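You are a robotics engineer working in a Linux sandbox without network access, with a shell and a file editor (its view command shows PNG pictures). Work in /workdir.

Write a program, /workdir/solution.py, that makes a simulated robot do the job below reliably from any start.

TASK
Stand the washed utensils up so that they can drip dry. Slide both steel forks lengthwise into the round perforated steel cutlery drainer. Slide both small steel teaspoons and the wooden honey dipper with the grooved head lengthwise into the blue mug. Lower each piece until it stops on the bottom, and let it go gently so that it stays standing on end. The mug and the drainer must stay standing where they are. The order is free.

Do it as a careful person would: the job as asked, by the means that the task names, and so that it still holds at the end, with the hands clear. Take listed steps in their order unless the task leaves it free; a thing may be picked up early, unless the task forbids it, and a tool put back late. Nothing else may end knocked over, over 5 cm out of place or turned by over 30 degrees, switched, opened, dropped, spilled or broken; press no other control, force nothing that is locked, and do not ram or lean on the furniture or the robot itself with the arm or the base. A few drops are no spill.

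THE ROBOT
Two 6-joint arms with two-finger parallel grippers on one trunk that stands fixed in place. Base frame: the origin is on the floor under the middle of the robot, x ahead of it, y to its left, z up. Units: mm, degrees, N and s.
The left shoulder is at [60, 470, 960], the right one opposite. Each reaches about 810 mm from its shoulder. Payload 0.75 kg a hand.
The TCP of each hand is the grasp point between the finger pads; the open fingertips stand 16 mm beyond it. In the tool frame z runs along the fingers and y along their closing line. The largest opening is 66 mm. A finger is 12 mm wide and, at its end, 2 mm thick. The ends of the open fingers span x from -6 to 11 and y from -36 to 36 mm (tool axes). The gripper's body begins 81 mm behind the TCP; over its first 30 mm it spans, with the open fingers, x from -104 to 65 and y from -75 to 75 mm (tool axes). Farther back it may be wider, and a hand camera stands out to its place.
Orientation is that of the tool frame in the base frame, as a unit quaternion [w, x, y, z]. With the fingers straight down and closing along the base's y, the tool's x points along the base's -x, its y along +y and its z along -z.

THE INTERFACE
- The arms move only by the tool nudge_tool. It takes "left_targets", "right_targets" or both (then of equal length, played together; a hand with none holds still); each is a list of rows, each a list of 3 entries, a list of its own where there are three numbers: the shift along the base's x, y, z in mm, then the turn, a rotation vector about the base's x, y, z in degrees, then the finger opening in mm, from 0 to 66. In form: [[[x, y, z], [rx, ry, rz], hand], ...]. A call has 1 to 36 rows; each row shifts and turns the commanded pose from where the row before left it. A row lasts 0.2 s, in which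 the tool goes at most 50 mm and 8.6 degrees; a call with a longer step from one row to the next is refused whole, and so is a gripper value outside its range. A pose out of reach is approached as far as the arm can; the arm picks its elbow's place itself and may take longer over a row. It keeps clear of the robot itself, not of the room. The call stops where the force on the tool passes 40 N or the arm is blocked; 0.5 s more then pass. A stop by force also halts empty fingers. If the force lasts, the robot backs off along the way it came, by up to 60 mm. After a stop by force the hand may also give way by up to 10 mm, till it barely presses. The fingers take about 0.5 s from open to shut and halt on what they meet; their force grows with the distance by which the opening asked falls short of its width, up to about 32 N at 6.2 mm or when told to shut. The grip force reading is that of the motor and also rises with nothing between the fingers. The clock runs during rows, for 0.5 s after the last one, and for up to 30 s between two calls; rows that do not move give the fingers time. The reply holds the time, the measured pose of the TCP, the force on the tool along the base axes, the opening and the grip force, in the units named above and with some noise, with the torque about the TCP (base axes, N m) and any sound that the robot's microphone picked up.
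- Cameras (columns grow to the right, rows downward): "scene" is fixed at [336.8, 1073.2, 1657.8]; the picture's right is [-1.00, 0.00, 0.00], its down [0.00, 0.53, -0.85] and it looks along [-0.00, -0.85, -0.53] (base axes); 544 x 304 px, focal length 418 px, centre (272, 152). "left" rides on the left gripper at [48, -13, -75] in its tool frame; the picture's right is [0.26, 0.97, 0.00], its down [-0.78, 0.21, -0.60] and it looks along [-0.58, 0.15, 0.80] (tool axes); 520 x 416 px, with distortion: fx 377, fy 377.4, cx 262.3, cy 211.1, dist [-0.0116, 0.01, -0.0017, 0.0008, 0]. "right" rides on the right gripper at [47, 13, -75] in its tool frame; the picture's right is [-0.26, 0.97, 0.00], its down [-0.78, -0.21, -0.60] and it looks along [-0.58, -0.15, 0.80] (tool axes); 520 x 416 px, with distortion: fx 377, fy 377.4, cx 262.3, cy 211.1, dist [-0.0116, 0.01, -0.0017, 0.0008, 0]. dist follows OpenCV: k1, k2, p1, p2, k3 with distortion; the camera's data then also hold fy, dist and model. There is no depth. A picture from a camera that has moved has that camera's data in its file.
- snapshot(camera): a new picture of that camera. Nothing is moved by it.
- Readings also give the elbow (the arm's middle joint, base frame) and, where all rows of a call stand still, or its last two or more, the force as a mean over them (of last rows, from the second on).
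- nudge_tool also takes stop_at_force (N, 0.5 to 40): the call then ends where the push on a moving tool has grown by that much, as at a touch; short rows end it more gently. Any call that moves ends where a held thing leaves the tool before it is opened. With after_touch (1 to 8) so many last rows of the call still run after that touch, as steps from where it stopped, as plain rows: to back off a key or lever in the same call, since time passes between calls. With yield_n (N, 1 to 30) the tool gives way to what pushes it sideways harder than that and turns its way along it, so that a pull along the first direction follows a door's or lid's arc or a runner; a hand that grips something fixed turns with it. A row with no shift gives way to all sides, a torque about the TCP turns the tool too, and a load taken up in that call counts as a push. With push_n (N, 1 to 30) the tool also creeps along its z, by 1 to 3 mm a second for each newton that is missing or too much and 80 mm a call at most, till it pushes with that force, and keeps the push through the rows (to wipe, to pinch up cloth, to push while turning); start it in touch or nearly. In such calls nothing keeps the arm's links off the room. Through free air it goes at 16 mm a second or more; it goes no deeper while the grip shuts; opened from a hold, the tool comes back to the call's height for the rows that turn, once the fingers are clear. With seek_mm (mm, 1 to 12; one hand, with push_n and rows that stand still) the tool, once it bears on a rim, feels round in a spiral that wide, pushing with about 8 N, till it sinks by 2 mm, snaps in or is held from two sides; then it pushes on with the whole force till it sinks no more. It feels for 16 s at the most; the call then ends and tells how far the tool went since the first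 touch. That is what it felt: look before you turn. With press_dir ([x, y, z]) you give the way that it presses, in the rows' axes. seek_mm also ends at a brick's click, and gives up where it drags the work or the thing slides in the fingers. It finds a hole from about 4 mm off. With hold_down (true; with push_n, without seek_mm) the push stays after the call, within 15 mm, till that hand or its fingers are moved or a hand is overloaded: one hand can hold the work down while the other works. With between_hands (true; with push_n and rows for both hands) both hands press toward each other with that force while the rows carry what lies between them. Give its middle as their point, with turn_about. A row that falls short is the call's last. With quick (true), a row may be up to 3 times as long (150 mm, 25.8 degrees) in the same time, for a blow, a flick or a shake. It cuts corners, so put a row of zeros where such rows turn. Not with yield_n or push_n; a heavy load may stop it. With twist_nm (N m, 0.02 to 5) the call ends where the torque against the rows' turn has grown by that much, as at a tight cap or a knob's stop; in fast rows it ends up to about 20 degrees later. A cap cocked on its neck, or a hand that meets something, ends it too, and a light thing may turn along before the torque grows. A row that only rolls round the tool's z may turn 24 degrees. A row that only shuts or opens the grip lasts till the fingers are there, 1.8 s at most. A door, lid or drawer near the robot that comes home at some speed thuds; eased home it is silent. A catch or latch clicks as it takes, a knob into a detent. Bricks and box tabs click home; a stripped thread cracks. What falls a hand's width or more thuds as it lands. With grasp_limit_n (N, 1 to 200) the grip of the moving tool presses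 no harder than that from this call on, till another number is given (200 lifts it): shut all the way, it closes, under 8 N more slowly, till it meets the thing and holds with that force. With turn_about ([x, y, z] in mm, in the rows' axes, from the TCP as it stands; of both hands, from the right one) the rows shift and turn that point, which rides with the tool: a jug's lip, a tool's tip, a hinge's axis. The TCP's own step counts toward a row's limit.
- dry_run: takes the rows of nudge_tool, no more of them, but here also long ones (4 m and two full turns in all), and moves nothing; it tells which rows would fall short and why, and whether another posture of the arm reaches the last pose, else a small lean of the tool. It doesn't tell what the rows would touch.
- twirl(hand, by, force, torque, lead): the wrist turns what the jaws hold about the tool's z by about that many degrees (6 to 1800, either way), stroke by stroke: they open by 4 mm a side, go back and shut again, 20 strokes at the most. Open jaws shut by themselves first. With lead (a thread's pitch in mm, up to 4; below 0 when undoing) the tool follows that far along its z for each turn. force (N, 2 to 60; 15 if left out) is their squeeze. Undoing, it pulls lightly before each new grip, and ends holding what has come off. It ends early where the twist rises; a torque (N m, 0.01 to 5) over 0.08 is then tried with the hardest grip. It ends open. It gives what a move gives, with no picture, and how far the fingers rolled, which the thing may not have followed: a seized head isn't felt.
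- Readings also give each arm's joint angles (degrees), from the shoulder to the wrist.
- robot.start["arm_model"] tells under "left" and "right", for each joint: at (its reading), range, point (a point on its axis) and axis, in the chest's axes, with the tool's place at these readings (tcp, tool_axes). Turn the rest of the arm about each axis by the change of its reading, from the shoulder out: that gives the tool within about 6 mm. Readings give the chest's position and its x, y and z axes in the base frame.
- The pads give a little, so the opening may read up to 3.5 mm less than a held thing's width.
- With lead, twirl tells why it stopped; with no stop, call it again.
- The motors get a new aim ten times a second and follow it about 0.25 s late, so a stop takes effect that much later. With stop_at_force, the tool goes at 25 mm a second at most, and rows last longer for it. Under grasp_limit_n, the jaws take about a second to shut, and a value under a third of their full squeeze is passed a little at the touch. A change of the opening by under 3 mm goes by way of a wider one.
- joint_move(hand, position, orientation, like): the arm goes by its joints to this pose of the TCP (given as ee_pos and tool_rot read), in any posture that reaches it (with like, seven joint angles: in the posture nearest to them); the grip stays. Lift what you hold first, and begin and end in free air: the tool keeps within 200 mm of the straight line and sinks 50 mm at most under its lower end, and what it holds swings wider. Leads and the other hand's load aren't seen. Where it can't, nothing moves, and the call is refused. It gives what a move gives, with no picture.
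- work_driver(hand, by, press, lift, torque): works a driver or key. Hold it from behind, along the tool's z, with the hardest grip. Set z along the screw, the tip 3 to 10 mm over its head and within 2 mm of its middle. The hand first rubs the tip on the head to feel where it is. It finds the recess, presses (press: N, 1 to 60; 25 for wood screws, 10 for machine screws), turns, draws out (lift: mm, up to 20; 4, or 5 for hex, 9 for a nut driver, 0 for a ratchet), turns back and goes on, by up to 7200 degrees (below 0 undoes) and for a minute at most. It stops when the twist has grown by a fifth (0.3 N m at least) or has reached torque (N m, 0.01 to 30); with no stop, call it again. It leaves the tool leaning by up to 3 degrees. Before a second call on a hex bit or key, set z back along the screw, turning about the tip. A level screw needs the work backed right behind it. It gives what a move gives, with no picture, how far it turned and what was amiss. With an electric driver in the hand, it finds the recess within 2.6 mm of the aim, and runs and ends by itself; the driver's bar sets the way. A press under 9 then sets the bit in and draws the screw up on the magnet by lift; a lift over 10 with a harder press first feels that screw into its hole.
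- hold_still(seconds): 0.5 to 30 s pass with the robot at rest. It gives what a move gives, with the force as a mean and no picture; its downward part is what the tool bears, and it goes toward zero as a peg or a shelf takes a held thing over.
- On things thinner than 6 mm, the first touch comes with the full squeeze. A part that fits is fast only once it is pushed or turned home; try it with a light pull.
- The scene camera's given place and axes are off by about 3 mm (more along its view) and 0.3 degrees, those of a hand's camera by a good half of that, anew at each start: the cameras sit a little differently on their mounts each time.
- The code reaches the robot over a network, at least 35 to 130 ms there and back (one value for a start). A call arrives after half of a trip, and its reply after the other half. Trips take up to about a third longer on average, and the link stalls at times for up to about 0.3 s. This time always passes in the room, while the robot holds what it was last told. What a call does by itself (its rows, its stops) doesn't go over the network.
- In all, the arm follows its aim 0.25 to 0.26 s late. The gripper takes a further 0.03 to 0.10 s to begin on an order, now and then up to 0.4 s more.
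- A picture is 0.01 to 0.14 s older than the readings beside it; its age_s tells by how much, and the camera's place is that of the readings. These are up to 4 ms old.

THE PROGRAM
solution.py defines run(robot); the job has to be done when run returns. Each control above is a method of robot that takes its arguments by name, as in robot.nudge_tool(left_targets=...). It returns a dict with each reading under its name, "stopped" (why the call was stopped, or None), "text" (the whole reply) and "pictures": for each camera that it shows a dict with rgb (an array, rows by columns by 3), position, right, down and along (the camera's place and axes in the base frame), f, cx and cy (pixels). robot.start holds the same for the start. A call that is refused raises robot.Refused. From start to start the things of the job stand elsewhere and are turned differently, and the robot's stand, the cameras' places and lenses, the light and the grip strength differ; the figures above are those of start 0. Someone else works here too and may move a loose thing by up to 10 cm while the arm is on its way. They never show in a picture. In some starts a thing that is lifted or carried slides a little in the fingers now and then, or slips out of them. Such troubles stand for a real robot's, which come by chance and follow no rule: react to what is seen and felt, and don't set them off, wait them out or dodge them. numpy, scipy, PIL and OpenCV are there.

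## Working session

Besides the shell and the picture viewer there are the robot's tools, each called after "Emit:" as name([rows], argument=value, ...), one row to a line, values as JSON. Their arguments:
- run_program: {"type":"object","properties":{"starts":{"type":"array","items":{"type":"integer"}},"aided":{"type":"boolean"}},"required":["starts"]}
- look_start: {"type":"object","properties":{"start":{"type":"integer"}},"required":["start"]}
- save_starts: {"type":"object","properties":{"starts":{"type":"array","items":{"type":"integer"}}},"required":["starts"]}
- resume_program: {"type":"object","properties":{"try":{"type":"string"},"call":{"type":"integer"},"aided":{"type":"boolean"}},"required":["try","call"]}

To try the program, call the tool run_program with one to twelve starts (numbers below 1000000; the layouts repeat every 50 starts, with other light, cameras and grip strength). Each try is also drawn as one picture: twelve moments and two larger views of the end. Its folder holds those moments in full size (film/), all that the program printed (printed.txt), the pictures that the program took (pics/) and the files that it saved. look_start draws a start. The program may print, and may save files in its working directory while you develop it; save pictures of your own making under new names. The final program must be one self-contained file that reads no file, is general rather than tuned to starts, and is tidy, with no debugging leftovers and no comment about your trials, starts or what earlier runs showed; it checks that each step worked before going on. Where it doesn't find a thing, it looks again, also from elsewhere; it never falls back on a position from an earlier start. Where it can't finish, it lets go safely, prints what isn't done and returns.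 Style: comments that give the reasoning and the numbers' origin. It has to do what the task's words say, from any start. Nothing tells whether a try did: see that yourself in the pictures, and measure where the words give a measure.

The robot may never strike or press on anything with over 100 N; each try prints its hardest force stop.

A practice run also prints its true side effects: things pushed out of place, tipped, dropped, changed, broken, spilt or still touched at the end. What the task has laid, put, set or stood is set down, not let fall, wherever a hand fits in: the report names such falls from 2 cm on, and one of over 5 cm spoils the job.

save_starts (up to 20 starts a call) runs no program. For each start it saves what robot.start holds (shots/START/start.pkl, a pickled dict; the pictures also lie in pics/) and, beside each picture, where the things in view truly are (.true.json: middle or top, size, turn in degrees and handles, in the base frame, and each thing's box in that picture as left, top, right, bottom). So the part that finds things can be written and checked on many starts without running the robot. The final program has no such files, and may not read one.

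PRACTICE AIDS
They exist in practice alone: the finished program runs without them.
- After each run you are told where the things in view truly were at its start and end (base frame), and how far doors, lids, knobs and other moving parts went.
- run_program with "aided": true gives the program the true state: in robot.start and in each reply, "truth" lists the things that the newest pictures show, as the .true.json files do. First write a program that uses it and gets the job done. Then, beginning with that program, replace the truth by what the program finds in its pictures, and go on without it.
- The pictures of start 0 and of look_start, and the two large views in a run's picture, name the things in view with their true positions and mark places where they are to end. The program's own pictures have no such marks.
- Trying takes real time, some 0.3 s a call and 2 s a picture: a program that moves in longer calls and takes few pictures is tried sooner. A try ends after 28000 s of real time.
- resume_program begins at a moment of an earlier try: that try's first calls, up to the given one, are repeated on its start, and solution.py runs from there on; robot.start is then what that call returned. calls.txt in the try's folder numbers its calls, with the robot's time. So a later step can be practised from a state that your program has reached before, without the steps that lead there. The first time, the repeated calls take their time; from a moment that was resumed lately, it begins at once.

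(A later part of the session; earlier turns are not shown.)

```bash
cd /workdir; cat src/60_job.py
```

```text
# ---------------------------------------------------------------- the job

# A sweep of each camera over its half of the worktop, 200 mm or more above it and short of the
# rack. The wrist turns widely so that all joint offsets show. Rows: x, y, z, heading, tilt, roll.
SURVEY = {
    "right": [(290, -250, 1130, 0, -12, 0), (300, -310, 1120, 50, -8, 0),
              (330, -330, 1100, 90, -12, 0), (350, -260, 1150, -45, -15, 0),
              (370, -250, 1180, -90, -25, 8), (480, -320, 1180, -120, -40, 5),
              (520, -290, 1230, -130, -55, 5), (410, -240, 1210, -115, -60, 10),
              (320, -110, 1200, -105, -50, 15)],
    "left": [(270, 230, 1130, 0, -12, 0), (270, 260, 1120, -50, -10, 0),
             (300, 280, 1100, -90, -15, 0), (290, 220, 1150, 45, -15, 0),
             (300, 220, 1180, 90, -25, -18), (300, 150, 1180, 105, -40, -18),
             (300, 50, 1200, 105, -50, -15), (300, 60, 1220, 100, -45, -35),
             (300, 0, 1220, 100, -60, -20)]}
PARKED = {"right": (300, -400, 1170, -100, -30, 0), "left": (300, 350, 1170, 100, -30, 0)}
# A sweep that has to be repeated is shifted, up or back, for other glints and hidden spots.
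SWEEP_SHIFTS = ((0, 0, 0), (-30, -40, 20), (-30, 40, 30))


def listed(row):
    return Pose(row[:3], hand_axes(*row[3:]))


class Job:
    """The steps of the job, and what is known about the things."""

    ATTEMPTS = 16  # five pieces, and eleven more tries for those that were moved or slipped
    SEEN = 0.2  # score from which a piece counts as seen standing; clutter stays under it

    def __init__(self, robot):
        self.right, self.left = self.arms = [Arm(robot, "right"), Arm(robot, "left")]
        self.drainer = Vessel("drainer", 57, 135, 132, ["fork", "fork"])
        self.mug = Vessel("mug", 38, 95, 90, ["teaspoon", "teaspoon", "honey dipper"])
        self.vessels = [self.drainer, self.mug]
        self.room = None
        self.lying = []  # what looked like a piece when the worktop was last searched
        self.tried = []  # each arm that went for a piece, with the piece as it lay
        self.unwatched = set()  # vessels at which the other hand's camera has failed once

    # -- getting about

    def other(self, arm):
        return self.left if arm is self.right else self.right

    def travel(self, arm, goal):
        arm.follow(self.room.route(arm, goal))

    def park(self, arm):
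        parked = listed(PARKED[arm.side])
        if np.linalg.norm(arm.tool.at - parked.at) > 40:
            self.travel(arm, parked)

    # -- looking

    def sweep(self, arm, shift):
        """Views from the survey poses; once the room is known, from those that are clear."""
        views = []
        arm.opening = arm.WIDE
        for row in SURVEY[arm.side]:
            pose = listed(row).shifted(shift)
            if self.room is None:
                path = arm.line(arm.tool, pose)
            else:
                path = self.room.clearance(arm, pose, arm.WIDE) > 10 and self.room.route(arm, pose)
            if path:
                arm.follow(path)
                views.append(arm.look())
        return views

    def survey(self):
        """Calibrates both arms, and finds the vessels, the rack and the pieces."""
        views = []
        self.left.move(Pose([250, 350, 1150], hand_axes(0)))  # out of the right hand's way
        for shift in SWEEP_SHIFTS:
            for arm in self.arms:
                views += self.sweep(arm, shift)
                arm.move(listed(PARKED[arm.side]))
                arm.wood = wood_warmth([view for view in views if view.arm is arm])
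            agreeing = Calibration(self.arms, views).solve()
            note("calibration", agreeing, self.right.errors, self.left.errors)
            # The rack hides the drainer from the left camera.
            self.drainer.rim = self.drainer.find([view for view in views if view.arm is self.right])
            self.mug.rim = self.mug.find(views)
            # Of some 3000 patches of grain, nearly all agree after a good calibration.
            if agreeing > 500 and all(vessel.rim is not None for vessel in self.vessels):
                plan = Plan(views, self.vessels)
                if plan.rack is not None:
                    break
        else:
            raise Setback("the worktop, the rack, the mug and the drainer were not all made out")
        self.mug.find_handle(views)
        self.room, self.lying = Room(self.arms, self.vessels, plan), plan.pieces(SHAPES)
        note("found", [(piece.shape.name, round(piece.score, 2), piece.middle) for piece in self.lying])

    def search(self, shift):
        """Finds the pieces on the worktop anew."""
        views = []
        for arm in self.arms:
            self.park(self.other(arm))
            views += self.sweep(arm, shift)
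        self.lying = Plan(views, self.vessels).pieces(SHAPES + FALLEN) if views else []
        note("found", [(piece.shape.name, round(piece.score, 2), piece.middle) for piece in self.lying])

    def views_of(self, arm, points, distances, fault, count):
        """Up to so many views of the points, from directions as far apart as is handy."""
        directions = []
        arm.opening = arm.WIDE

        def fault_or_same(offset):
            return fault(offset) + sum(8 * math.exp(-3 * np.linalg.norm(unit(offset) - direction))
                                       for direction in directions)

        for _ in range(count):
            outlooks = self.room.outlooks(arm, points, distances, fault_or_same)
            routes = (self.room.route(arm, pose) for pose in itertools.islice(outlooks, 8))
            path = next(filter(None, routes), None)
            if path:
                arm.follow(path)
                view = arm.look()
                directions.append(unit(view.camera().at - points.mean(axis=0)))
                note("looked", arm.side, view.camera().at - points.mean(axis=0), self.room.hidden(arm, view.camera(), points))
                yield view

    def inspect(self, arm, vessel):
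        """Looks into a vessel from three places, for its rim and for how the pieces stand."""
        self.park(self.other(arm))
        points = vessel.rim + np.vstack([vessel.ring[::6], 1.4 * vessel.ring[::6] + 50 * UP])
        views = list(self.views_of(arm, points, 2 * vessel.radius + np.array([90, 130]),
                                   lambda offset: 12 * np.linalg.norm(unit(offset)[:2]), 3))
        rim = vessel.find(views)
        if rim is None:
            raise Setback(f"the {vessel.name} is not to be seen from above")
        vessel.rim, vessel.seen_by = rim, arm
        vessel.find_contents(views)
        if vessel is self.mug:
            vessel.find_handle(views)
        note("inspected", vessel.name, vessel.rim, vessel.handle, [(piece.shape.name, round(piece.score, 2), piece.middle) for piece in vessel.contents])

    def watch(self, arm, vessel):
        """Measures how the piece hangs and where the rim is under it; tells whether both were seen.

        Shut fingers blind the hand's own camera, so the other hand looks. The piece is moved a
        little between two pictures from each place, which tells it from what is behind it."""
        watcher, start = self.other(arm), arm.tool
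        stops = [arm.aim.shifted(10 * UP - 20 * level(bearing(start.axes[:, 2]))), arm.aim]
        points = np.vstack([start.out(arm.held.spine[10::5]), vessel.rim + vessel.ring[::12]])

        def fault(offset):  # a swing shows along the closing line, and the rim from above
            sight = unit(offset)
            return 4 * (1 - abs(sight @ start.axes[:, 1])) + ((sight[2] - 0.4) / 0.2) ** 2

        pairs, tools = [], [start]
        for before, stop in zip(self.views_of(watcher, points, (260, 330, 420), fault, 2), stops):
            arm.move(stop, step=8)
            pairs.append([before, watcher.look()])
            tools.append(arm.tool)
        self.park(watcher)
        rim = vessel.find(sum(pairs, []))
        if rim is not None and np.linalg.norm((rim - vessel.rim)[:2]) > 10:  # it has been moved
            vessel.rim = np.append(rim[:2], vessel.rim[2])
            if vessel is self.mug:
                vessel.find_handle(sum(pairs, []))
        held, aside = fit_hanging(list(vessel.changes(pairs, tools)), arm.held, start)
        note("watched", len(pairs), aside, held.score, held.spine[-1] - arm.held.spine[-1])
        if held.score > 0.1:  # a piece scores over 0.2
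            arm.held, vessel.rim = held, vessel.rim - aside
        return arm.held is held

    # -- handling

    def pick(self, arm, piece, grasp):
        """Comes down on a lying piece, correcting by two close looks, and grips it."""
        shape = piece.shape
        arm.opening = PICK_OPENING
        self.travel(arm, approach(grasp, HOVER))
        for height in (22, 11):
            seen = fit_lying([arm.look()], shape, piece.pose.out([shape.length / 2, 0, 0]),
                             bearing(piece.pose.axes[:, 0]), known=True)
            note("refit", seen.score, seen.pose.at - piece.pose.at)
            if seen.score < 0.2:  # a piece scores over 0.3, bare wood about 0.1
                raise Setback(f"the {shape.name} is no longer where it was seen")
            piece, grasp = seen, seen.pose @ piece.pose.inverse() @ grasp
            arm.move(approach(grasp, height), step=10)
        held, slope = piece.moved(grasp.inverse()), abs(grasp.axes[2, 1])
        width = 2 * shape.section(shape.stations[np.abs(held.spine[:, 0]).argmin()])[0]
        arm.sink(grasp, 20)
        # A rolled hand stands on one fingertip, which rises as it shuts, so the hand has to follow.
        for opening in (width + 12, width + 4) if slope > 0.02 else ():
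            drop = slope * (arm.opening - opening) / 2
            arm.set_fingers(opening)
            arm.press(drop + 6)
            arm.ease(3)
            note("tap", drop, arm.tool.at - grasp.at)
        arm.set_fingers(0)
        note("gap", arm.gap, width)
        if not arm.SHUT < arm.gap < width + 4:
            raise Setback(f"the fingers shut to {arm.gap:.0f} mm on a handle of {width:.0f} mm")
        arm.held, arm.trail = held, [arm.tool]

    def lay(self, arm, pose):
        """Sets the held piece down flat, with the hand at that pose, and gives it as it lies."""
        arm.move(pose.shifted(11 * UP), step=6)
        arm.sink(pose, 10)
        piece, arm.held = arm.held.moved(pose), None
        arm.set_fingers(PICK_OPENING)
        arm.move(pose.shifted(HOVER * UP), step=12)
        return piece

    def take(self, arm, piece, vessel):
        """Grips a piece by its handle's end and raises it. If that end is hemmed in, the piece
        is first gripped farther along and laid where there is room."""
        shape = piece.shape
        self.room.mind(self.lying)
        grasp = self.room.grasp(arm, piece, shape.grips, limit=3.0)
        if grasp is None:
            middle = self.room.grasp(arm, piece, shape.middles)
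            if middle:
                self.pick(arm, piece, middle)
                start, spot = arm.tool, self.room.spot(arm)
                for pose in (start, spot):
                    arm.move(pose.shifted(HOP * UP), step=10)
                piece = self.lay(arm, spot)
            grasp = self.room.grasp(arm, piece, shape.grips)
        if grasp is None:
            raise Setback(f"there is no room for the {arm.side} hand at the {shape.name}")
        self.pick(arm, piece, grasp)
        ways = []
        for flank in (-1, 1):
            cost = 30 * self.room.stance(arm, vessel, flank)[1]
            path, toll = self.room.raising(arm, flank) if cost < math.inf else (None, 0)
            ways.append((cost + toll, path))
        path, gap = min(ways, key=lambda way: way[0])[1], arm.gap
        arm.follow(path)
        arm.trail += path
        if arm.gap < gap - 3:  # it would hang by the very edge of the pads
            raise Setback(f"the {shape.name} has rolled over in the fingers")

    def poise(self, arm, vessel, swings, blocked):
        """Brings the held piece over the place where it is to stand, and gives that stance."""
        stance, _ = self.room.stance(arm, vessel, arm.model.flank(arm.tool), swings, blocked)
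        if stance is None:
            raise Setback(f"there is no room for the {arm.side} hand at the {vessel.name}")
        self.travel(arm, stance.shifted((vessel.depth + ENTRY) * UP))
        return stance

    def lower(self, arm, vessel, stance):
        """Lowers the held piece till it stops, and gives its height over the bottom. The steps are
        shortest where the head passes the rim, since each takes out what the last was off by."""
        for height in [*vessel.depth + np.array([40, 22, 8, -4, -20]), 45, 25, 12]:
            arm.move(stance.shifted(height * UP), step=6)
            note("down", height, arm.tool.out(arm.held.spine[-1]) - arm.aim.out(arm.held.spine[-1]))
            if height < vessel.depth + 20 and arm.tool.at[2] - arm.aim.at[2] > 7:
                return arm.tool.at[2] - stance.at[2]
        # The bottom is known within 5 mm. A weak pinch gives way before the touch is felt, so the
        # hand goes no more than 8 mm past it.
        return arm.sink(stance, 8)

    def place(self, arm, vessel):
        """Stands the held piece on the vessel's bottom. If it is stopped higher up, it is drawn
        out and tried at another spot."""
        swings, blocked = False, []
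        for _ in range(5):
            self.poise(arm, vessel, swings, blocked)
            held, rim = arm.held, vessel.rim
            if not self.watch(arm, vessel) and vessel not in self.unwatched:
                self.unwatched.add(vessel)  # once it has been inspected again, go by feel
                raise Setback(f"the {held.shape.name} is not to be seen over the {vessel.name}")
            swung = arm.held.pose.axes[:, 0] @ held.pose.axes[:, 0] < math.cos(math.radians(10))
            swings = swings or swung
            if swung or np.linalg.norm(vessel.rim - rim) > 15:
                continue
            stance = self.poise(arm, vessel, swings, blocked)
            if self.lower(arm, vessel, stance) < 8 + 3 * len(blocked):
                break
            note("BLOCKED")
            blocked.append(stance.out(arm.held.spine[-1]) - vessel.rim)
            arm.move(stance.shifted((vessel.depth + ENTRY) * UP), step=10)
        else:
            raise Setback(f"the {arm.held.shape.name} did not get to the {vessel.name}'s bottom")
        vessel.contents.append(arm.held.moved(arm.tool.shifted(-vessel.rim)))
        arm.held = None
        for opening in (arm.gap + 4, RELEASE_OPENING):  # it settles while the fingers guide it
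            arm.set_fingers(opening)
        arm.move(drawn_back(arm.tool), step=8)

    def withdraw(self, arm):
        """Straight up: out of a vessel, or off a piece on the worktop."""
        rise = COUNTER + 190 - arm.held.moved(arm.tool).spine[-1, 2] if arm.held else 0
        rise = max(rise, COUNTER + FINGERTIP + HOVER - arm.tool.at[2])
        steps = (arm.tool.shifted(height * UP) for height in np.arange(0, max(1, rise), 10))
        arm.follow(list(itertools.takewhile(lambda pose: arm.model.room(pose) > 0, steps)))

    def recover(self, arm, vessel):
        """Empties the hand safely after a setback, and looks where things now are."""
        vessel.seen_by, lost = None, None
        if arm.held and arm.gap >= arm.SHUT:
            self.withdraw(arm)
            self.travel(arm, arm.trail[-1].shifted(10 * UP))
            arm.follow([pose.shifted(10 * UP) for pose in reversed(arm.trail)])
            self.lay(arm, arm.trail[0])
        else:
            lost, arm.held = arm.held and arm.held.moved(arm.tool.shifted(-vessel.rim)), None
            arm.set_fingers(max(arm.gap, RELEASE_OPENING))
            self.withdraw(arm)
        if lost and np.linalg.norm(lost.spine[-1, :2]) < vessel.radius + 30:  # it may have gone in
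            vessel.contents.append(lost)
            self.inspect(arm, vessel)
            self.strike_off(lost.shape.name)
        self.search(SWEEP_SHIFTS[0])

    def let_go(self, arm):
        """The last resort: lowers what is held until it bears on something, and opens."""
        held, arm.held, arm.aim = arm.held, None, arm.tool
        if held and arm.gap >= arm.SHUT:
            arm.sink(arm.tool.shifted((COUNTER - held.moved(arm.tool).lowest()) * UP), 5)
            arm.set_fingers(RELEASE_OPENING)
            arm.move(drawn_back(arm.tool), step=8)

    # -- keeping count

    def missing(self, least=-math.inf):
        """What is not in its vessel, counting only the pieces with at least that score."""
        return [(name, vessel) for vessel in self.vessels for name in (
            Counter(vessel.wanted) - Counter(piece.shape.name for piece in vessel.contents
                                             if piece.score >= least)).elements()]

    def strike_off(self, name):
        """No longer counts a piece of that name that was not seen standing, if there is one."""
        for vessel in self.vessels:
            unseen = [piece for piece in vessel.contents
                      if piece.shape.name == name and piece.score < self.SEEN]
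            if unseen:
                vessel.contents.remove(min(unseen, key=lambda piece: piece.score))

    def choose(self):
        """The next arm, piece and vessel, or None. The forks go first, which makes room round the
        dipper; a place that was tried before waits, and is given up after four tries."""
        choices = []
        for (order, (name, vessel)), piece, arm in itertools.product(
                enumerate(self.missing()), self.lying, self.arms):
            tries = [by for by, other in self.tried if piece.overlaps(other)]
            reach = np.linalg.norm(piece.middle - arm.model.shoulder)
            # Clutter scores up to 0.24, but where a piece has been a fainter find counts too.
            likely = piece.shape.name == name and (piece.score > 0.24 or tries) and len(tries) < 4
            # With its fingers down a hand gets about 600 mm out; the left can't pass the rack.
            if likely and reach < 620 and (arm is self.right or vessel is self.mug):
                cost = 10 * len(tries) + 0.2 * tries.count(arm) + order - piece.score + reach / 1000
                choices.append((cost, (arm, piece, vessel)))
        return min(choices, key=lambda choice: choice[0], default=(0, None))[1]

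    def next_step(self):
        """Like choose, but searches the worktop again if there is nothing to choose from. A piece
        that was not plainly seen standing is searched for too, once, in case it fell out."""
        for shift in SWEEP_SHIFTS:
            if self.choose() or not self.missing(self.SEEN):
                break
            self.search(shift)
            for name in {piece.shape.name for piece in self.lying if piece.score > 0.33}:
                self.strike_off(name)
            if not self.missing():
                break
        return self.choose()

    def report(self):
        missing = self.missing()
        for name, vessel in missing:
            print(f"Not done: a {name} is not standing in the {vessel.name}.")
        for name, vessel in Counter(self.missing(self.SEEN)) - Counter(missing):
            print(f"A {name} was set down in the {vessel.name}, but does not show plainly there.")
        if not missing:
            print("All five pieces were stood up.")

    def work(self):
        self.survey()
        for arm, piece, vessel in itertools.islice(iter(self.next_step, None), self.ATTEMPTS):
            self.tried.append((arm, piece))
            self.lying.remove(piece)
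            note("=====", piece.shape.name, arm.side, piece.middle, piece.score)
            try:
                self.park(self.other(arm))
                if vessel.seen_by is not arm:
                    self.inspect(arm, vessel)
                self.take(arm, piece, vessel)
                self.place(arm, vessel)
                self.inspect(arm, vessel)
            except Setback as setback:
                note("SETBACK", setback, arm.gap)
                print(f"Setback: {setback}.")
                persist(self.recover, arm, vessel)
        for arm in self.arms:
            persist(self.park, arm)


def persist(step, *arguments):
    """Gives a step three tries; the last setback is passed on."""
    for _ in range(2):
        try:
            return step(*arguments)
        except Setback as setback:
            print(f"Setback: {setback}.")
    return step(*arguments)


def run(robot):
    job = Job(robot)
    try:
        job.work()
    except Exception as trouble:  # whatever ends the work, the hands have to be emptied safely
        _tb.print_exc()  # DEV
        print(f"Giving up: {trouble}.")
        for arm, step in itertools.product(job.arms, (job.let_go, job.park)):
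            with contextlib.suppress(Setback):
                persist(step, arm)
    job.report()
```

```bash
cd /workdir; cat src/00_head.py src/40_arm.py src/50_room.py
```

```text
"""Stands two forks in the cutlery drainer, and two teaspoons and a honey dipper in the mug.

1. Both hand cameras sweep the worktop. The same pictures calibrate the arms, whose readings are
   some degrees off, and show the dish rack, the two vessels and the pieces.
2. Each piece is pinched near its handle's end, raised upright and carried head down to its
   vessel, where the other hand's camera measures how it hangs over the rim.
3. It is lowered till the bottom stops it, leaning so that its handle nearly touches the rim, and
   is let go. A look into the vessel tells whether it stands.

After a setback the hand is emptied safely, the worktop is searched again and the piece gets
another try.

Units are mm, degrees and N, in the base frame unless said otherwise. The sizes of the things and
of the hand are measured in the hand cameras' pictures. Costs only rank choices: each term is
scaled so that 1 is a slight drawback, for a path as much as one more row.
"""

import contextlib
import copy
import itertools
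import math
from collections import Counter
from functools import cached_property, partial

import cv2
import numpy as np
from scipy.ndimage import distance_transform_edt, gaussian_filter1d
from scipy.spatial.distance import cdist
from scipy.spatial.transform import Rotation



# ---------------------------------------------------------------- moving one arm

class Setback(Exception):
    """A step did not work out; the message says what was seen or felt."""


def hand_axes(heading, tilt=0.0, roll=0.0):
    """Fingers down with the camera looking toward heading, then tipped that way and rolled."""
    return turn("z", heading) @ turn("x", roll) @ turn("y", 180 - tilt)


def approach(grasp, height):
    """The hand so high over a grasp. Till the last 11 mm a rolled hand comes along its slant,
    which keeps the piece in sight between the fingers."""
    closing = grasp.axes[:, 1]
    return grasp.shifted(height * UP - max(0, height - 11) * closing[2] * closing)


def drawn_back(pose):
    """The hand once its open fingers are off the handle of a standing piece."""
    return pose.shifted(-40 * pose.axes[:, 2] + 15 * UP)


class Arm:
    """One arm, moved in calibrated poses."""

    # How far each joint trails its command through friction, in degrees: half the gap between
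    # its readings when it comes to the same command from either side.
    FRICTION = np.array([0.15, 0.95, 0.43, 0.18, 0.23, 0.2])
    WIDE = 66.0
    SHUT = 0.8  # empty fingers read 0, and a handle pinched across its thickness 1.7 mm

    def __init__(self, robot, side):
        self.robot, self.side, self.model = robot, side, Kinematics(side, robot.start)
        self.errors = np.zeros(12)  # see Calibration
        self.wood = 0.0  # the worktop's warmth in this camera
        self.opening = self.WIDE
        self.held = None  # the piece in the fingers, in tool axes
        self.trail = []  # the poses by which it was raised from the worktop
        self.lead = np.zeros(6)  # the part of FRICTION that the command is now ahead by
        self.read(robot.start)
        self.aim = self.tool
        self.lens = View(robot.start["pictures"][side], self)  # tells what open fingers hide

    def read(self, reply):
        w, x, y, z = reply[self.side + "_tool_rot"]
        self.reading = Pose(reply[self.side + "_ee_pos"],
                            Rotation.from_quat([x, y, z, w]).as_matrix())
        self.gap, self.force = reply[self.side + "_finger_gap"], reply[self.side + "_contact_force"]
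        self.body = self.balls(self.tool, self.gap)

    @property
    def tool(self):
        return self.model.pose(self.model.joints(self.reading) + self.errors[:6])

    def line(self, start, goal, step=30.0):
        """Poses along a straight line. The hand turns as it would if all joints moved evenly,
        which keeps the wrist from passing through its stops."""
        first, last = self.model.joints(start), self.model.joints(goal)
        count = int(max(np.linalg.norm(goal.at - start.at) / step, np.abs(last - first).max() / 7))
        return [Pose(start.at + (goal.at - start.at) * share,
                     self.model.pose(first + (last - first) * share).axes)
                for share in np.linspace(0, 1, count + 2)[1:]]

    def follow(self, poses, onward=False):
        """Moves through the poses. Rows count from where the hand is read to be, which takes out
        its sag; with onward they count from the last aim, so that a touch shows as a lag."""
        if poses is None:
            raise Setback(f"the {self.side} arm has no clear way to go")
        joints = self.model.joints(self.aim if onward else self.tool) - self.errors[:6]
        last, rows = self.model.pose(joints + self.lead), []
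        for self.aim in poses:
            step = self.model.joints(self.aim) - self.errors[:6] - joints
            joints = joints + step
            # Each joint is led by its friction in the way it goes, fully from a step of 0.1 on.
            self.lead = self.FRICTION * np.clip(self.lead / self.FRICTION + step / 0.1, -1, 1)
            command = self.model.pose(joints + self.lead)
            shift, twist = command.at - last.at, to_rotvec(command.axes @ last.axes.T)
            # A row may go 50 mm and 8.6 degrees at the most.
            parts = int(max(np.linalg.norm(shift) / 49, np.linalg.norm(twist) / 8.5)) + 1
            rows += [[(shift / parts).tolist(), (twist / parts).tolist(), self.opening]] * parts
            last = command
        self.send(rows + self.still(1))

    def still(self, count):
        return [[[0, 0, 0], [0, 0, 0], self.opening]] * count

    def send(self, rows):
        """Plays rows, 36 to a call. A refusal, a stop or a lost piece is a setback."""
        for first in range(0, len(rows), 36):
            try:
                reply = self.robot.nudge_tool(**{self.side + "_targets": rows[first:first + 36]})
            except self.robot.Refused as refusal:
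                raise Setback(f"a move of the {self.side} arm was refused: {refusal}") from None
            self.read(reply)
            if reply["stopped"]:
                self.aim = self.tool
                raise Setback(f"the {self.side} arm was stopped: {reply['stopped']}")
            if self.held and self.gap < self.SHUT:
                raise Setback(f"the {self.held.shape.name} has slipped out of the fingers")

    def move(self, goal, step=30.0, onward=False):
        self.follow(self.line(self.aim if onward else self.tool, goal, step), onward)

    def set_fingers(self, opening):
        self.opening = min(float(opening), self.WIDE)
        self.send(self.still(3))

    def look(self):
        return View(self.robot.snapshot(camera=self.side)["pictures"][self.side], self)

    def sink(self, goal, beyond):
        """Feels down from just over the goal, at most `beyond` mm past it, and gives the height
        over the goal at which the hand stopped. Joint friction drowns the force reading, so a
        touch is told by the hand staying behind its 2.5 mm steps."""
        heights, lags = [self.tool.at[2] - goal.at[2]], []
        while heights[-1] > -beyond and sum(lags) < 12:
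            self.move(self.aim.shifted(-2.5 * UP), onward=True)
            heights.append(self.tool.at[2] - goal.at[2])
            lags.append(2.5 + heights[-1] - heights[-2])
            # A joint that reverses can stick for two steps, so an early touch has to last three.
            if sum(lags[-2:]) > 3.8 and (heights[-1] < 5 or sum(lags[-3:]) > 6.3):
                break
        note("sink", np.array(heights), self.tool.at - goal.at, sum(lags))
        self.ease(max(0, sum(lags[-3:])))
        return heights[-1]

    def press(self, depth):
        """Lowers the command alone, wherever the hand is."""
        self.send([[[0, 0, -float(depth)], [0, 0, 0], self.opening]] + self.still(2))

    def ease(self, lag):
        """Stops pressing, since fingers that shut under load jam, yet lifts nothing: takes back the
        lag, and then up to 4.5 mm of the friction's play till the force reads next to nothing."""
        for rise in (lag, 1.5, 1.5, 1.5):
            self.press(-rise)
            if self.force[2] < 3:
                break

    def balls(self, pose, opening):
        """Spheres (x, y, z, radius) round the hand and forearm at a pose."""
        fingers = np.add([(1, -3, 10, 6), (0, -2, -6, 11), (-11, 7, -28, 11), (11, 7, -28, 11),
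                          (-16, 12, -55, 15), (16, 12, -55, 15)], [0, opening / 2, 0, 0])
        half = np.vstack([fingers, (-9, 62, -93, 17), (9, 62, -93, 17), (0, 28, -95, 24)])  # rail
        hand = np.vstack([half, half * [1, -1, 1, 1],
                          (45, 0, -97, 27), (-45, 0, -108, 30), (-85, 0, -106, 28),  # camera mounts
                          (0, 0, -145, 42), (0, 0, -200, 42)])  # motor and wrist
        wrist = pose.out([0, 0, -self.model.HAND])
        q = self.model.joints(pose)
        toward_elbow = -(turn("z", self.model.sign * q[0]) @ turn("y", q[1] + q[2]))[:, 2]
        forearm = wrist + np.outer([60, 120, 180, 240, 300], toward_elbow)
        return np.column_stack([np.vstack([pose.out(hand[:, :3]), forearm]),
                                np.append(hand[:, 3], np.full(5, 38))])


# ---------------------------------------------------------------- planning

class Room:
    """What stands on the worktop, and hand poses and routes that keep clear of it."""

    RACK_TOP = COUNTER + 400  # the rack with plates standing in its upper tier

    def __init__(self, arms, vessels, plan):
        self.arms, self.vessels = arms, vessels
        self.from_rack, self.rack_front = plan.distances(plan.rack), plan.points[plan.rack, 0].min()
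        self.off_worktop = plan.distances(plan.morph(plan.bare, cv2.MORPH_CLOSE, 150))
        self.mind([])

    def mind(self, pieces):
        """Takes these as the pieces that lie about, but for the doubtful finds."""
        self.taken = np.vstack([piece.balls()[:, :3] for piece in pieces if piece.score > 0.26]
                               + [np.zeros(3)])

    def from_pieces(self, points):
        return cdist(points, self.taken).min()

    def from_other(self, arm, points):
        """Each point's distance from the other arm."""
        body = next(other.body for other in self.arms if other is not arm)
        return (cdist(points, body[:, :3]) - body[:, 3]).min(axis=1)

    def clearance(self, arm, pose, opening, loaded=True):
        """Least distance of the arm and its load from anything; only the fingers and the load,
        whose spheres are the small ones, may touch the worktop and what lies on it."""
        balls = arm.balls(pose, opening)
        if loaded and arm.held:
            balls = np.vstack([balls, arm.held.moved(pose).balls()[::3]])
        at, radius = balls[:, :3], balls[:, 3]
        # The lying pieces and the folded cloth beside the rack are some 20 mm high.
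        covered = ((cdist(at[:, :2], self.taken[::4, :2]).min(axis=1) < 30)
                   | (at[:, 0] > self.rack_front + 20))
        gaps = [np.maximum(self.from_rack(at), at[:, 2] - self.RACK_TOP) - radius,
                (at[:, 2] - COUNTER - 20 * covered - radius)[radius > 16]]
        gaps += [vessel.distance(at) - radius for vessel in self.vessels]
        gaps.append(self.from_other(arm, at) - radius - 25)  # either arm may sag by 10 mm or more
        return min(gap.min() for gap in gaps)

    def toll(self, arm, path, limit, floor=12.0):
        """What a path costs in length and risk; infinite if it is barred or costs over limit.
        It may come as near to things as its ends are. A load stays `floor` mm over the worktop."""
        opening, ends = arm.gap if arm.held else arm.opening, (arm.tool, path[-1])
        room = min(4.0, *(arm.model.room(end) - 1 for end in ends))
        # Steps are 7 degrees or so; a joint that jumps by 25 is flipping over.
        if any(arm.model.room(pose) < room for pose in path) or np.abs(np.diff(
                [arm.model.joints(pose) for pose in [arm.tool] + path], axis=0)).max() > 25:
            return math.inf
        need, cost = min(12.0, *(self.clearance(arm, end, opening) - 3 for end in ends)), len(path)
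        for pose in path:
            clearance = self.clearance(arm, pose, opening)
            cost += (max(0, 30 - clearance) / 10) ** 2
            if arm.held:
                # A piece that slips out must land where it can be picked up again.
                load = arm.held.moved(pose)
                cost += np.clip(self.off_worktop(load.middle) + 90, 0, 120) / 8
                cost += math.inf if load.spine[:, 2].min() < COUNTER + floor else 0
            if clearance < need or cost >= limit:
                return math.inf
        return cost

    def route(self, arm, goal):
        """The cheapest of some detours, upward and along x, that is clear; or None."""
        start = arm.tool
        paths = [arm.line(start, goal)]
        turns = [start.axes, paths[0][len(paths[0]) // 2].axes, goal.axes]
        if not arm.held:  # pointing away from the shoulder, the hand can change its flank
            outward = bearing((start.at + goal.at) / 2 - arm.model.shoulder)
            turns.insert(2, hand_axes(outward + 180, -57))
        for rise, back, pair in itertools.product(
                (-60, 0, 60, 130), (0, -50, 50, 130),
                itertools.combinations_with_replacement(turns, 2)):
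            height = max(start.at[2], goal.at[2]) + rise
            stops = [start] + [Pose([end.at[0] - back, end.at[1], max(height, end.at[2])], axes)
                               for end, axes in zip((start, goal), pair)] + [goal]
            if min(map(arm.model.room, stops[1:3])) > min(3, arm.model.room(start) - 1):
                paths.append(sum(map(arm.line, stops, stops[1:]), []))
        best, least = None, math.inf
        for path in sorted(paths, key=len):
            cost = self.toll(arm, path, least) if len(path) < least else math.inf
            if cost < least:
                best, least = path, cost
        return best

    def grasp(self, arm, piece, grips, limit=math.inf):
        """The hand at one of those places along a piece; None if none costs less than limit.

        Upright fingers bear along the handle and hold it rigidly; tipped ones pinch it at a
        corner, so the hand leans only as far as its body needs to clear its neighbours."""
        best, least = None, limit
        for x, tilt, roll in itertools.product(grips, (0, -5, 5, -10), range(-24, 25, 4)):
            # Any roll raises one fingertip, which then barely catches the edge of a flat handle.
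            wide, _, high = piece.shape.section(x)
            raised = (2 * wide + 2) * math.sin(math.radians(roll)) / high
            cost = ((tilt / 4) ** 2 + (4 * raised) ** 2 + 4 * piece.shape.flatness * (roll != 0)
                    + ((x - grips[0]) / (0.4 * grips[0])) ** 2)
            way = [approach(piece.hand(x, tilt, roll), height) for height in (0, HOVER)]
            if cost >= least or min(map(arm.model.room, way)) < 5:
                continue
            clearance = min(self.clearance(arm, step, PICK_OPENING) for step in way)
            closing = way[0].out(np.linspace([0, -16, FINGERTIP], [0, 16, FINGERTIP], 5))
            cost += (max(0, 14 - clearance) / 3) ** 2 + max(0, 12 - self.from_pieces(closing))
            if clearance > 4 and cost < least:
                best, least = way[0], cost
                told = (x, tilt, roll, clearance, cost)  # DEV
        note("grasp", piece.shape.name, *(told if best else ["none"]))
        return best

    def spot(self, arm):
        """The nearest hand pose that has the held piece on open worktop, its handle's end free."""
        start = arm.tool
        best, least = start, math.inf
        for yaw, shift in itertools.product((0, -30, 30, -60, 60, -90, 90), disc(140, 15)):
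            pose = Pose(start.at + shift, turn("z", yaw) @ start.axes)
            piece = arm.held.moved(pose)
            # The weight acts short of the last fifth, so only that may reach past an edge.
            overhang = self.off_worktop(piece.spine)
            most, body = overhang.max(), overhang[:40].max()
            cost = (np.linalg.norm(shift) / 40 + abs(yaw) / 20
                    + (max(0, 30 - self.from_pieces(piece.spine)) / 6) ** 2
                    + max(0, most + 10) / 5 + (max(0, body + 35) / 10) ** 2)
            if body > -15 or cost >= least:
                continue
            hand = piece.hand(piece.shape.grips[0])
            way = arm.line(start.shifted(HOP * UP), pose.shifted(HOP * UP)) + [pose]
            cost += (max(0, 22 - self.clearance(arm, hand, PICK_OPENING, loaded=False)) / 4) ** 2
            if (cost < least and min(map(arm.model.room, way + [hand])) > 6
                    and min(self.clearance(arm, step, PICK_OPENING) for step in way) > 4):
                best, least = pose, cost
        note("spot", best.at - start.at, to_rotvec(best.axes @ start.axes.T)[2], least)
        return best

    def raising(self, arm, flank):
        """A path that stands the held piece up like a ladder, its head just over the worktop and
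        off the other pieces, and turns it until the hand is on that flank; then its cost.

        A piece picked off the worktop is pinched by the last 3 mm of the fingers. Held level, its
        weight can swing it down or draw it out of them; held upright, it can only slide along."""
        start, held, lying = arm.tool, arm.held, arm.held.moved(arm.tool)
        along, floor = level(bearing(lying.pose.axes[:, 0])), lying.lowest()

        def pose(share, yaw, roll, delay, drag):
            rise = share ** delay
            axes = (turn("z", share * yaw) @ from_rotvec(rise * 88 * np.cross(UP, along))
                    @ from_rotvec(rise * roll * along) @ start.axes)
            piece = held.moved(Pose(start.at, axes))
            shift = lying.spine[-1] + share * drag - piece.spine[-1]
            shift[2] = floor + 2 + 38 * rise ** 5 - piece.lowest()  # 40 mm clears the other pieces
            return Pose(start.at + shift, axes)

        ways = []
        for drag in [share * (lying.spine[0] - lying.spine[-1]) + [inward, 0, 0]
                     for share in (0, 0.5, 1) for inward in (0, -50, 50, 90)]:
            track = lying.spine[-1] + np.outer(np.linspace(0, 0.9, 12), drag)
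            risk = (2 * max(0, 22 - self.from_pieces(track)) + np.linalg.norm(drag) / 20
                    + max(0, self.off_worktop(track[-1]) + 90) / 2)
            for yaw, roll in itertools.product(range(-260, 261, 20), (0, -40, 40)):
                end = pose(1, yaw, roll, 1, drag)
                if (arm.model.flank(end) == flank and arm.model.room(end) > 10
                        and self.clearance(arm, end, arm.gap) > 15):
                    ways += [(risk + abs(roll) / 10, 14 + abs(yaw) // 10, (yaw, roll, delay, drag))
                             for delay in (1, 2)]
        best, least = None, math.inf
        for risk, count, way in sorted(ways, key=lambda entry: entry[0] + entry[1]):
            if risk + count < least and arm.model.room(pose(0.5, *way)) > 4:
                path = [pose(share, *way) for share in np.linspace(0, 1, count + 1)[1:]]
                risk += sum(2 * max(0, 12 - self.from_pieces(held.moved(step).balls()[:, :3]))
                            for step in path)
                cost = risk + self.toll(arm, path, least - risk, -math.inf)
                if cost < least:
                    best, least = path, cost
                    told = way  # DEV
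        note("raising", flank, *(told + (least,) if best else ["none"]))
        return best, least

    def hidden(self, arm, camera, points):
        """The share of the points that the fingers, the rack or the other arm hide."""
        rays = np.linspace(camera.at, points, 20)
        seen = arm.lens.sample(arm.lens.free, arm.lens.pixels(points[None], camera))[0]
        seen *= self.from_rack(rays).min(axis=0) > 0
        seen *= self.from_other(arm, rays.reshape(-1, 3)).reshape(len(rays), -1).min(axis=0) > 0
        return 1 - seen.mean()

    def outlooks(self, arm, points, distances, fault):
        """Hand poses from which the camera has the points well in view, the best first.

        fault(offset) tells how badly a camera at that offset from their middle would do."""
        here, eye, middle = arm.model.joints(arm.tool), arm.lens.eye(), points.mean(axis=0)
        # Rays through the part of the picture that lies between the open fingers.
        spots, poses = np.array([(0, 0, 1), (0, -0.2, 1), (-0.2, -0.1, 1), (0.2, -0.1, 1)]), []
        for turns in itertools.product(range(0, 360, 15), range(-20, -111, -15), (0, -25, 25)):
            axes = hand_axes(*turns)
            for distance, spot in itertools.product(distances, spots):
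                pose = Pose(middle - axes @ eye.out(distance * spot), axes)
                cost = fault(pose.out(eye.at) - middle) + distance / 150
                if cost < 12 and arm.model.room(pose) > 8:
                    cost += (12 * self.hidden(arm, pose @ eye, points)
                             + np.linalg.norm(arm.model.joints(pose) - here) / 150)
                    poses.append((cost, pose))
        return (pose for cost, pose in sorted(poses, key=lambda entry: entry[0])
                if cost < 18 and self.clearance(arm, pose, arm.WIDE) > 25)

    def stance(self, arm, vessel, flank, swings=False, blocked=()):
        """Of the ways to stand the held piece, the best that the hand can come down to and draw
        back from: its pose, or None, and its cost."""
        here, best, least = arm.tool.axes, None, math.inf
        ways = ways_to_stand(arm, vessel, flank, swings, blocked)
        for cost, pose in sorted(ways, key=lambda entry: entry[0]):
            if cost >= least:
                break
            way = [pose.shifted(height * UP) for height in (0, 30, 60, vessel.depth + ENTRY)]
            way.append(drawn_back(pose))
            room = min(map(arm.model.room, way))
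            if room < 6 or self.clearance(arm, pose, RELEASE_OPENING, loaded=False) < 1:
                continue
            clearance = min(self.clearance(arm, step, RELEASE_OPENING, loaded=False)
                            for step in way)
            cost += ((max(0, 14 - clearance) / 5) ** 2.5 + (max(0, 20 - room) / 12) ** 2
                     + (np.linalg.norm(to_rotvec(pose.axes @ here.T)) / 100) ** 0.5)
            if clearance > 1 and cost < least:
                best, least = pose, cost
                said = pose.told + (clearance, room)  # DEV
        note("stance", flank, *(said + (least,) if best else ["none"]))
        return best, least


def ways_to_stand(arm, vessel, flank, swings, blocked):
    """Yields the hand poses on that flank that have the held piece as it may stand, with costs.

    The head is on the bottom and the handle just short of the rim, if possible flat against it,
    so the piece neither falls nor rolls when let go. The straight way down to there is clear of
    the wall and of the pieces already standing. A piece that swings in the pinch can be made to
    lean only sideways. The head keeps away from the blocked places."""
    held = arm.held
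    tip, balls = held.spine[-1], held.balls()
    in_hand = frame(unit(held.spine[0] - tip), -held.pose.axes[:, 2])
    # One sphere far away stands in for the contents of an empty vessel.
    others = np.vstack([piece.balls() for piece in vessel.contents] + [[500, 0, 0, 0]])
    blocked = np.reshape(blocked, (-1, 3))[:, :2]
    # A handle that bore on the rim would tip the light drainer, so 5 degrees are left to spare.
    spare = vessel.depth / 12
    berth = vessel.inside / 2 - 10  # the gap between pieces that there is room for: 8 or 17 mm
    for heading, aside, lean in itertools.product(
            range(-132, 133, 12), (90, 270) if swings else range(0, 360, 30),
            (9, 12, 15, 19, 23, 28)):
        toward = heading + aside
        axes = from_rotvec(lean * level(toward + 90)) @ frame(UP, level(heading)) @ in_hand.T
        central = Pose(vessel.rim - vessel.depth * UP - axes @ tip, axes)
        if arm.model.room(central) < 0 or arm.model.flank(central) != flank:
            continue
        body = central.out(balls[:, :3]) - vessel.rim
        run = body[np.abs(body[:, 2]).argmin()] @ level(toward)
        # Coming down, each part passes everything that is above its final place.
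        over = np.maximum(body[:, None, 2] - others[:, 2], 0)
        # Leant edgewise, a flat handle rolls on the rim, and a fork spins on its outer tine.
        edgewise, tines = abs(level(aside)[1]), held.shape.rows[-1, 1] / 3.5
        drawback = 2 * held.shape.flatness * edgewise + (tines * edgewise ** 2) ** 2
        if not vessel.contents:  # the side toward the shoulder is kept free for the next piece
            drawback += 3 * max(0, level(toward) @ unit(arm.model.shoulder - vessel.rim))
        for askew in (0, -8, 8, -16, 16):
            foot = (vessel.inside - spare) * level(toward + askew) - run * level(toward)
            flat = body[:, :2] + foot[:2]
            wall = vessel.inside - np.linalg.norm(flat, axis=1) - balls[:, 3]
            wall = wall[body[:, 2] < 30 - vessel.depth].min()
            apart = np.min(np.hypot(cdist(flat, others[:, :2]), over) - others[:, 3] - balls[:, 3:])
            # A foot half a head's width from the middle leaves room for the next one, yet leans
            # too much to be jolted over. Behind the middle, it leans so much that it slides.
            out = foot @ level(toward)
            cost = (drawback + (askew / 14) ** 2
                    + ((out - 14) / 12) ** 2 + (max(0, -2 - out) / 2) ** 2
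                    + (max(0, 8 - wall) / 2) ** 2  # twice what the head's place may be off by
                    + 4 * max(0, 1 - apart / berth) ** 2
                    + np.maximum(0, 12 - np.linalg.norm(blocked - foot[:2], axis=1)).sum())
            pose = central.shifted(foot); pose.told = (heading, aside, askew, lean, foot, wall, apart); yield cost, pose; continue  # DEV
            yield cost, central.shifted(foot)
```

```bash
cd /workdir; cat src/10_geometry.py; cat dev/hook.py; cat dev/q3.py dev/q4.py dev/n.sh
```

```text
# ---------------------------------------------------------------- geometry

UP = np.array([0.0, 0.0, 1.0])
COUNTER = 900.0  # worktop height; every grasp confirms it by touch
REACH = np.array([150.0, -540.0]), np.array([750.0, 420.0])  # the corners of what is searched
FINGERTIP = 16.0  # fingertips beyond the TCP, from the robot's data sheet
HOVER = 50.0  # fingertips over a piece for the close look: all of a fork is then in the picture
HOP = 30.0  # a piece that is only moved aside is lifted just over the others
ENTRY = 60.0  # a hanging piece's head over the rim, as high as the handles that stand there
PICK_OPENING = 30.0  # 9 mm to spare each side of the widest handle, yet fits between two forks
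RELEASE_OPENING = 24.0  # frees the widest handle, yet stays off the ones standing beside it


def turn(axis, degrees):
    """Rotation matrix about "x", "y" or "z"."""
    c, s = math.cos(math.radians(degrees)), math.sin(math.radians(degrees))
    i, j = {"x": (1, 2), "y": (2, 0), "z": (0, 1)}[axis]
    matrix = np.eye(3)
    matrix[i, i], matrix[i, j], matrix[j, i], matrix[j, j] = c, -s, s, c
    return matrix


def from_rotvec(degrees):
    return Rotation.from_rotvec(degrees, degrees=True).as_matrix()


def to_rotvec(matrix):
    return Rotation.from_matrix(matrix).as_rotvec(degrees=True)


def times(matrices, vectors):
    """Each matrix times its own vector."""
    return np.einsum("nij,nj->ni", matrices, vectors)


def unit(vectors):
    return vectors / (np.linalg.norm(vectors, axis=-1, keepdims=True) + 1e-12)


def level(degrees):
    """Horizontal unit vector(s) with that bearing."""
    angle = np.radians(degrees)
    return np.stack([np.cos(angle), np.sin(angle), np.zeros_like(angle)], axis=-1)


def disc(radius, spacing):
    """Level points that fill a circle round the origin evenly."""
    return np.vstack([reach * level(np.linspace(0, 360, int(6.3 * reach / spacing) + 1, False))
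                      for reach in np.arange(0, radius, spacing)])


def bearing(vector):
    """Its direction seen from above, from x toward y."""
    return math.degrees(math.atan2(vector[1], vector[0]))


def frame(x, toward):
    """Axes with that x, and with z as near to `toward` as can be."""
    y = unit(np.cross(toward, x))
    return np.column_stack([x, y, np.cross(x, y)])


class Pose:
    """A frame: its origin and its axes (as columns) in the parent frame."""

    def __init__(self, at, axes):
        self.at, self.axes = np.asarray(at, float), axes

    def __matmul__(self, other):
        return Pose(self.out(other.at), self.axes @ other.axes)

    def inverse(self):
        return Pose(-self.at @ self.axes, self.axes.T)

    def out(self, points):
        return np.asarray(points, float) @ self.axes.T + self.at

    def into(self, points):
        return (np.asarray(points, float) - self.at) @ self.axes

    def shifted(self, by):
        return Pose(self.at + by, self.axes)


class Kinematics:
    """Closed-form model of one arm. Link lengths are those of robot.start["arm_model"]."""

    UPPER_ARM = np.array([60.0, 0.0, 300.0])
    FOREARM = 300.0
    HAND = 199.8

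    def __init__(self, side, start):
        model = start["arm_model"][side]
        self.sign = 1.0 if side == "right" else -1.0  # the left arm mirrors the right
        self.shoulder = np.add(model["point"][1], start["chest position"])
        # The third of the seven listed joints is locked.
        self.low, self.high = np.delete(model["range"], 2, axis=0).T

    def pose(self, q):
        upper = turn("z", self.sign * q[0]) @ turn("y", q[1])
        fore = upper @ turn("y", q[2])
        axes = fore @ turn("z", self.sign * q[3]) @ turn("y", q[4]) @ turn("z", self.sign * q[5])
        wrist = self.shoulder + upper @ self.UPPER_ARM + fore[:, 2] * self.FOREARM
        return Pose(wrist + axes[:, 2] * self.HAND, axes)

    def joints(self, pose):
        """Elbow-up joint angles for a tool pose; beyond reach, those of the stretched arm."""
        wrist = pose.at - pose.axes[:, 2] * self.HAND - self.shoulder
        upper, fore = np.linalg.norm(self.UPPER_ARM), self.FOREARM
        cosine = min(1.0, max(-1.0, (wrist @ wrist - upper ** 2 - fore ** 2) / (2 * upper * fore)))
        bend = math.acos(cosine)
        crank = math.atan2(self.UPPER_ARM[0], self.UPPER_ARM[2])
        waist = bearing(wrist)
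        lift = math.degrees(math.atan2(math.hypot(*wrist[:2]), wrist[2]) - crank
                            - math.atan2(fore * math.sin(bend), upper + fore * cosine))
        elbow = math.degrees(bend + crank)
        rest = (turn("z", waist) @ turn("y", lift + elbow)).T @ pose.axes
        return np.array([self.sign * waist, lift, elbow, self.sign * bearing(rest[:, 2]),
                         math.degrees(math.acos(min(1.0, max(-1.0, rest[2, 2])))),
                         self.sign * bearing([-rest[2, 0], rest[2, 1]])])

    def room(self, pose):
        """Degrees left to the nearest joint limit, straight wrist or stretched elbow. At 30
        degrees the elbow has only 8 mm of reach to spare, and the arm's sag can use that up."""
        q = self.joints(pose)
        return min((q - self.low).min(), (self.high - q).min(), q[2] - 30.0, q[4] - 12.0)

    def flank(self, pose):
        """To which side of the arm the fingers point, as 1 or -1. With a piece upright, the
        wrist's stops keep the hand from getting to the other side."""
        return math.copysign(1, self.joints(pose)[3])




# ---- dev hook
import pickle as _pk, traceback as _tb
np.set_printoptions(precision=1,suppress=True,linewidth=200)
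_LOG=[]
_NF=open('notes.txt','w')
def note(*a): print(f'[{len(_LOG)-1}]',*[round(float(x),2) if isinstance(x,(float,np.floating)) else x for x in a],file=_NF,flush=True)
def _slim(d):
    d=dict(d);d['pictures']={k:{**p,'rgb':cv2.imencode('.png',np.ascontiguousarray(p['rgb']))[1]} for k,p in d.get('pictures',{}).items()};return d
class _Rec:
    def __init__(s,r): s._r=r;s.start=r.start;s.Refused=r.Refused;_LOG.append(('start',{},_slim(r.start)))
    def __getattr__(s,n):
        def f(**k):
            d=getattr(s._r,n)(**k);_LOG.append((n,k,_slim(d)));return d
        return f
_run=run
def run(robot):
    try: _run(_Rec(robot))
    finally: _pk.dump(_LOG,open('log.pkl','wb'))
"per-call pose + truth of named things: q3.py RUN from to name"
from rp import *
r=sys.argv[1];L=pickle.load(open(rundir(r)+'/log.pkl','rb'));A,V=rebuild(r);a=A['right'];T=None
for i in range(1,int(sys.argv[3])):
    n,k,d=L[i]
    if n!='snapshot':
        for b in A.values(): b.read(d)
        a=A['left' if 'left_targets' in k else 'right']
    if i<int(sys.argv[2]): continue
    h=min(A.values(),key=lambda b:b.gap);T=h.model.pose(h.model.joints(h.reading)+h.errors[:6])
    U=[t for t in d.get('truth') or [] if 'centre' in t and t['name'] in sys.argv[4:] and np.linalg.norm(T.at-t['centre'])<130]
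    print(i,n[:4],k.get('camera',a.side)[0],T.at,'z',(T.axes[:,2]*100).round(),'gap',h.gap,*[(t['name'][:5],[int(x) for x in t['centre']],int(t['yaw']),t['tilt'],T.into(t['centre']).round().tolist()) for t in U],d.get('stopped') or '')
"joint angles per call: q4.py RUN from to"
from rp import *
r=sys.argv[1];L=pickle.load(open(rundir(r)+'/log.pkl','rb'))
for i in range(int(sys.argv[2]),int(sys.argv[3])):
    n,k,d=L[i]
    if n=='snapshot': continue
    h='left' if 'left_targets' in k else 'right';o='right' if h=='left' else 'left'
    print(i,h[0],len(k[h+'_targets']),d['t'],np.int32(d[h+'_ee_pos']),np.int32(np.delete(d[h+'_joint angles'],2)),'F',np.int32(d[h+'_contact_force']),'gap',d[h+'_finger_gap'],'other',np.int32(d[o+'_ee_pos']),(d.get('stopped') or '')[:60],d.get('sound') or '')
#!/bin/sh
# n.sh RUN:START [regex to keep]  -> condensed notes
grep -E "${2:-=====|SETBACK|BLOCKED|watched|stance|grasp|spot|gap|calib}" /workdir/runs/$(echo $1 | sed 's/:/_start/')/notes.txt | sed -e 's/  */ /g; s/np.float64//g; s/array//g; s/\[ /[/g; s/ \]/]/g; s/; the commanded.*one//' | cut -c1-${3:-130}
```

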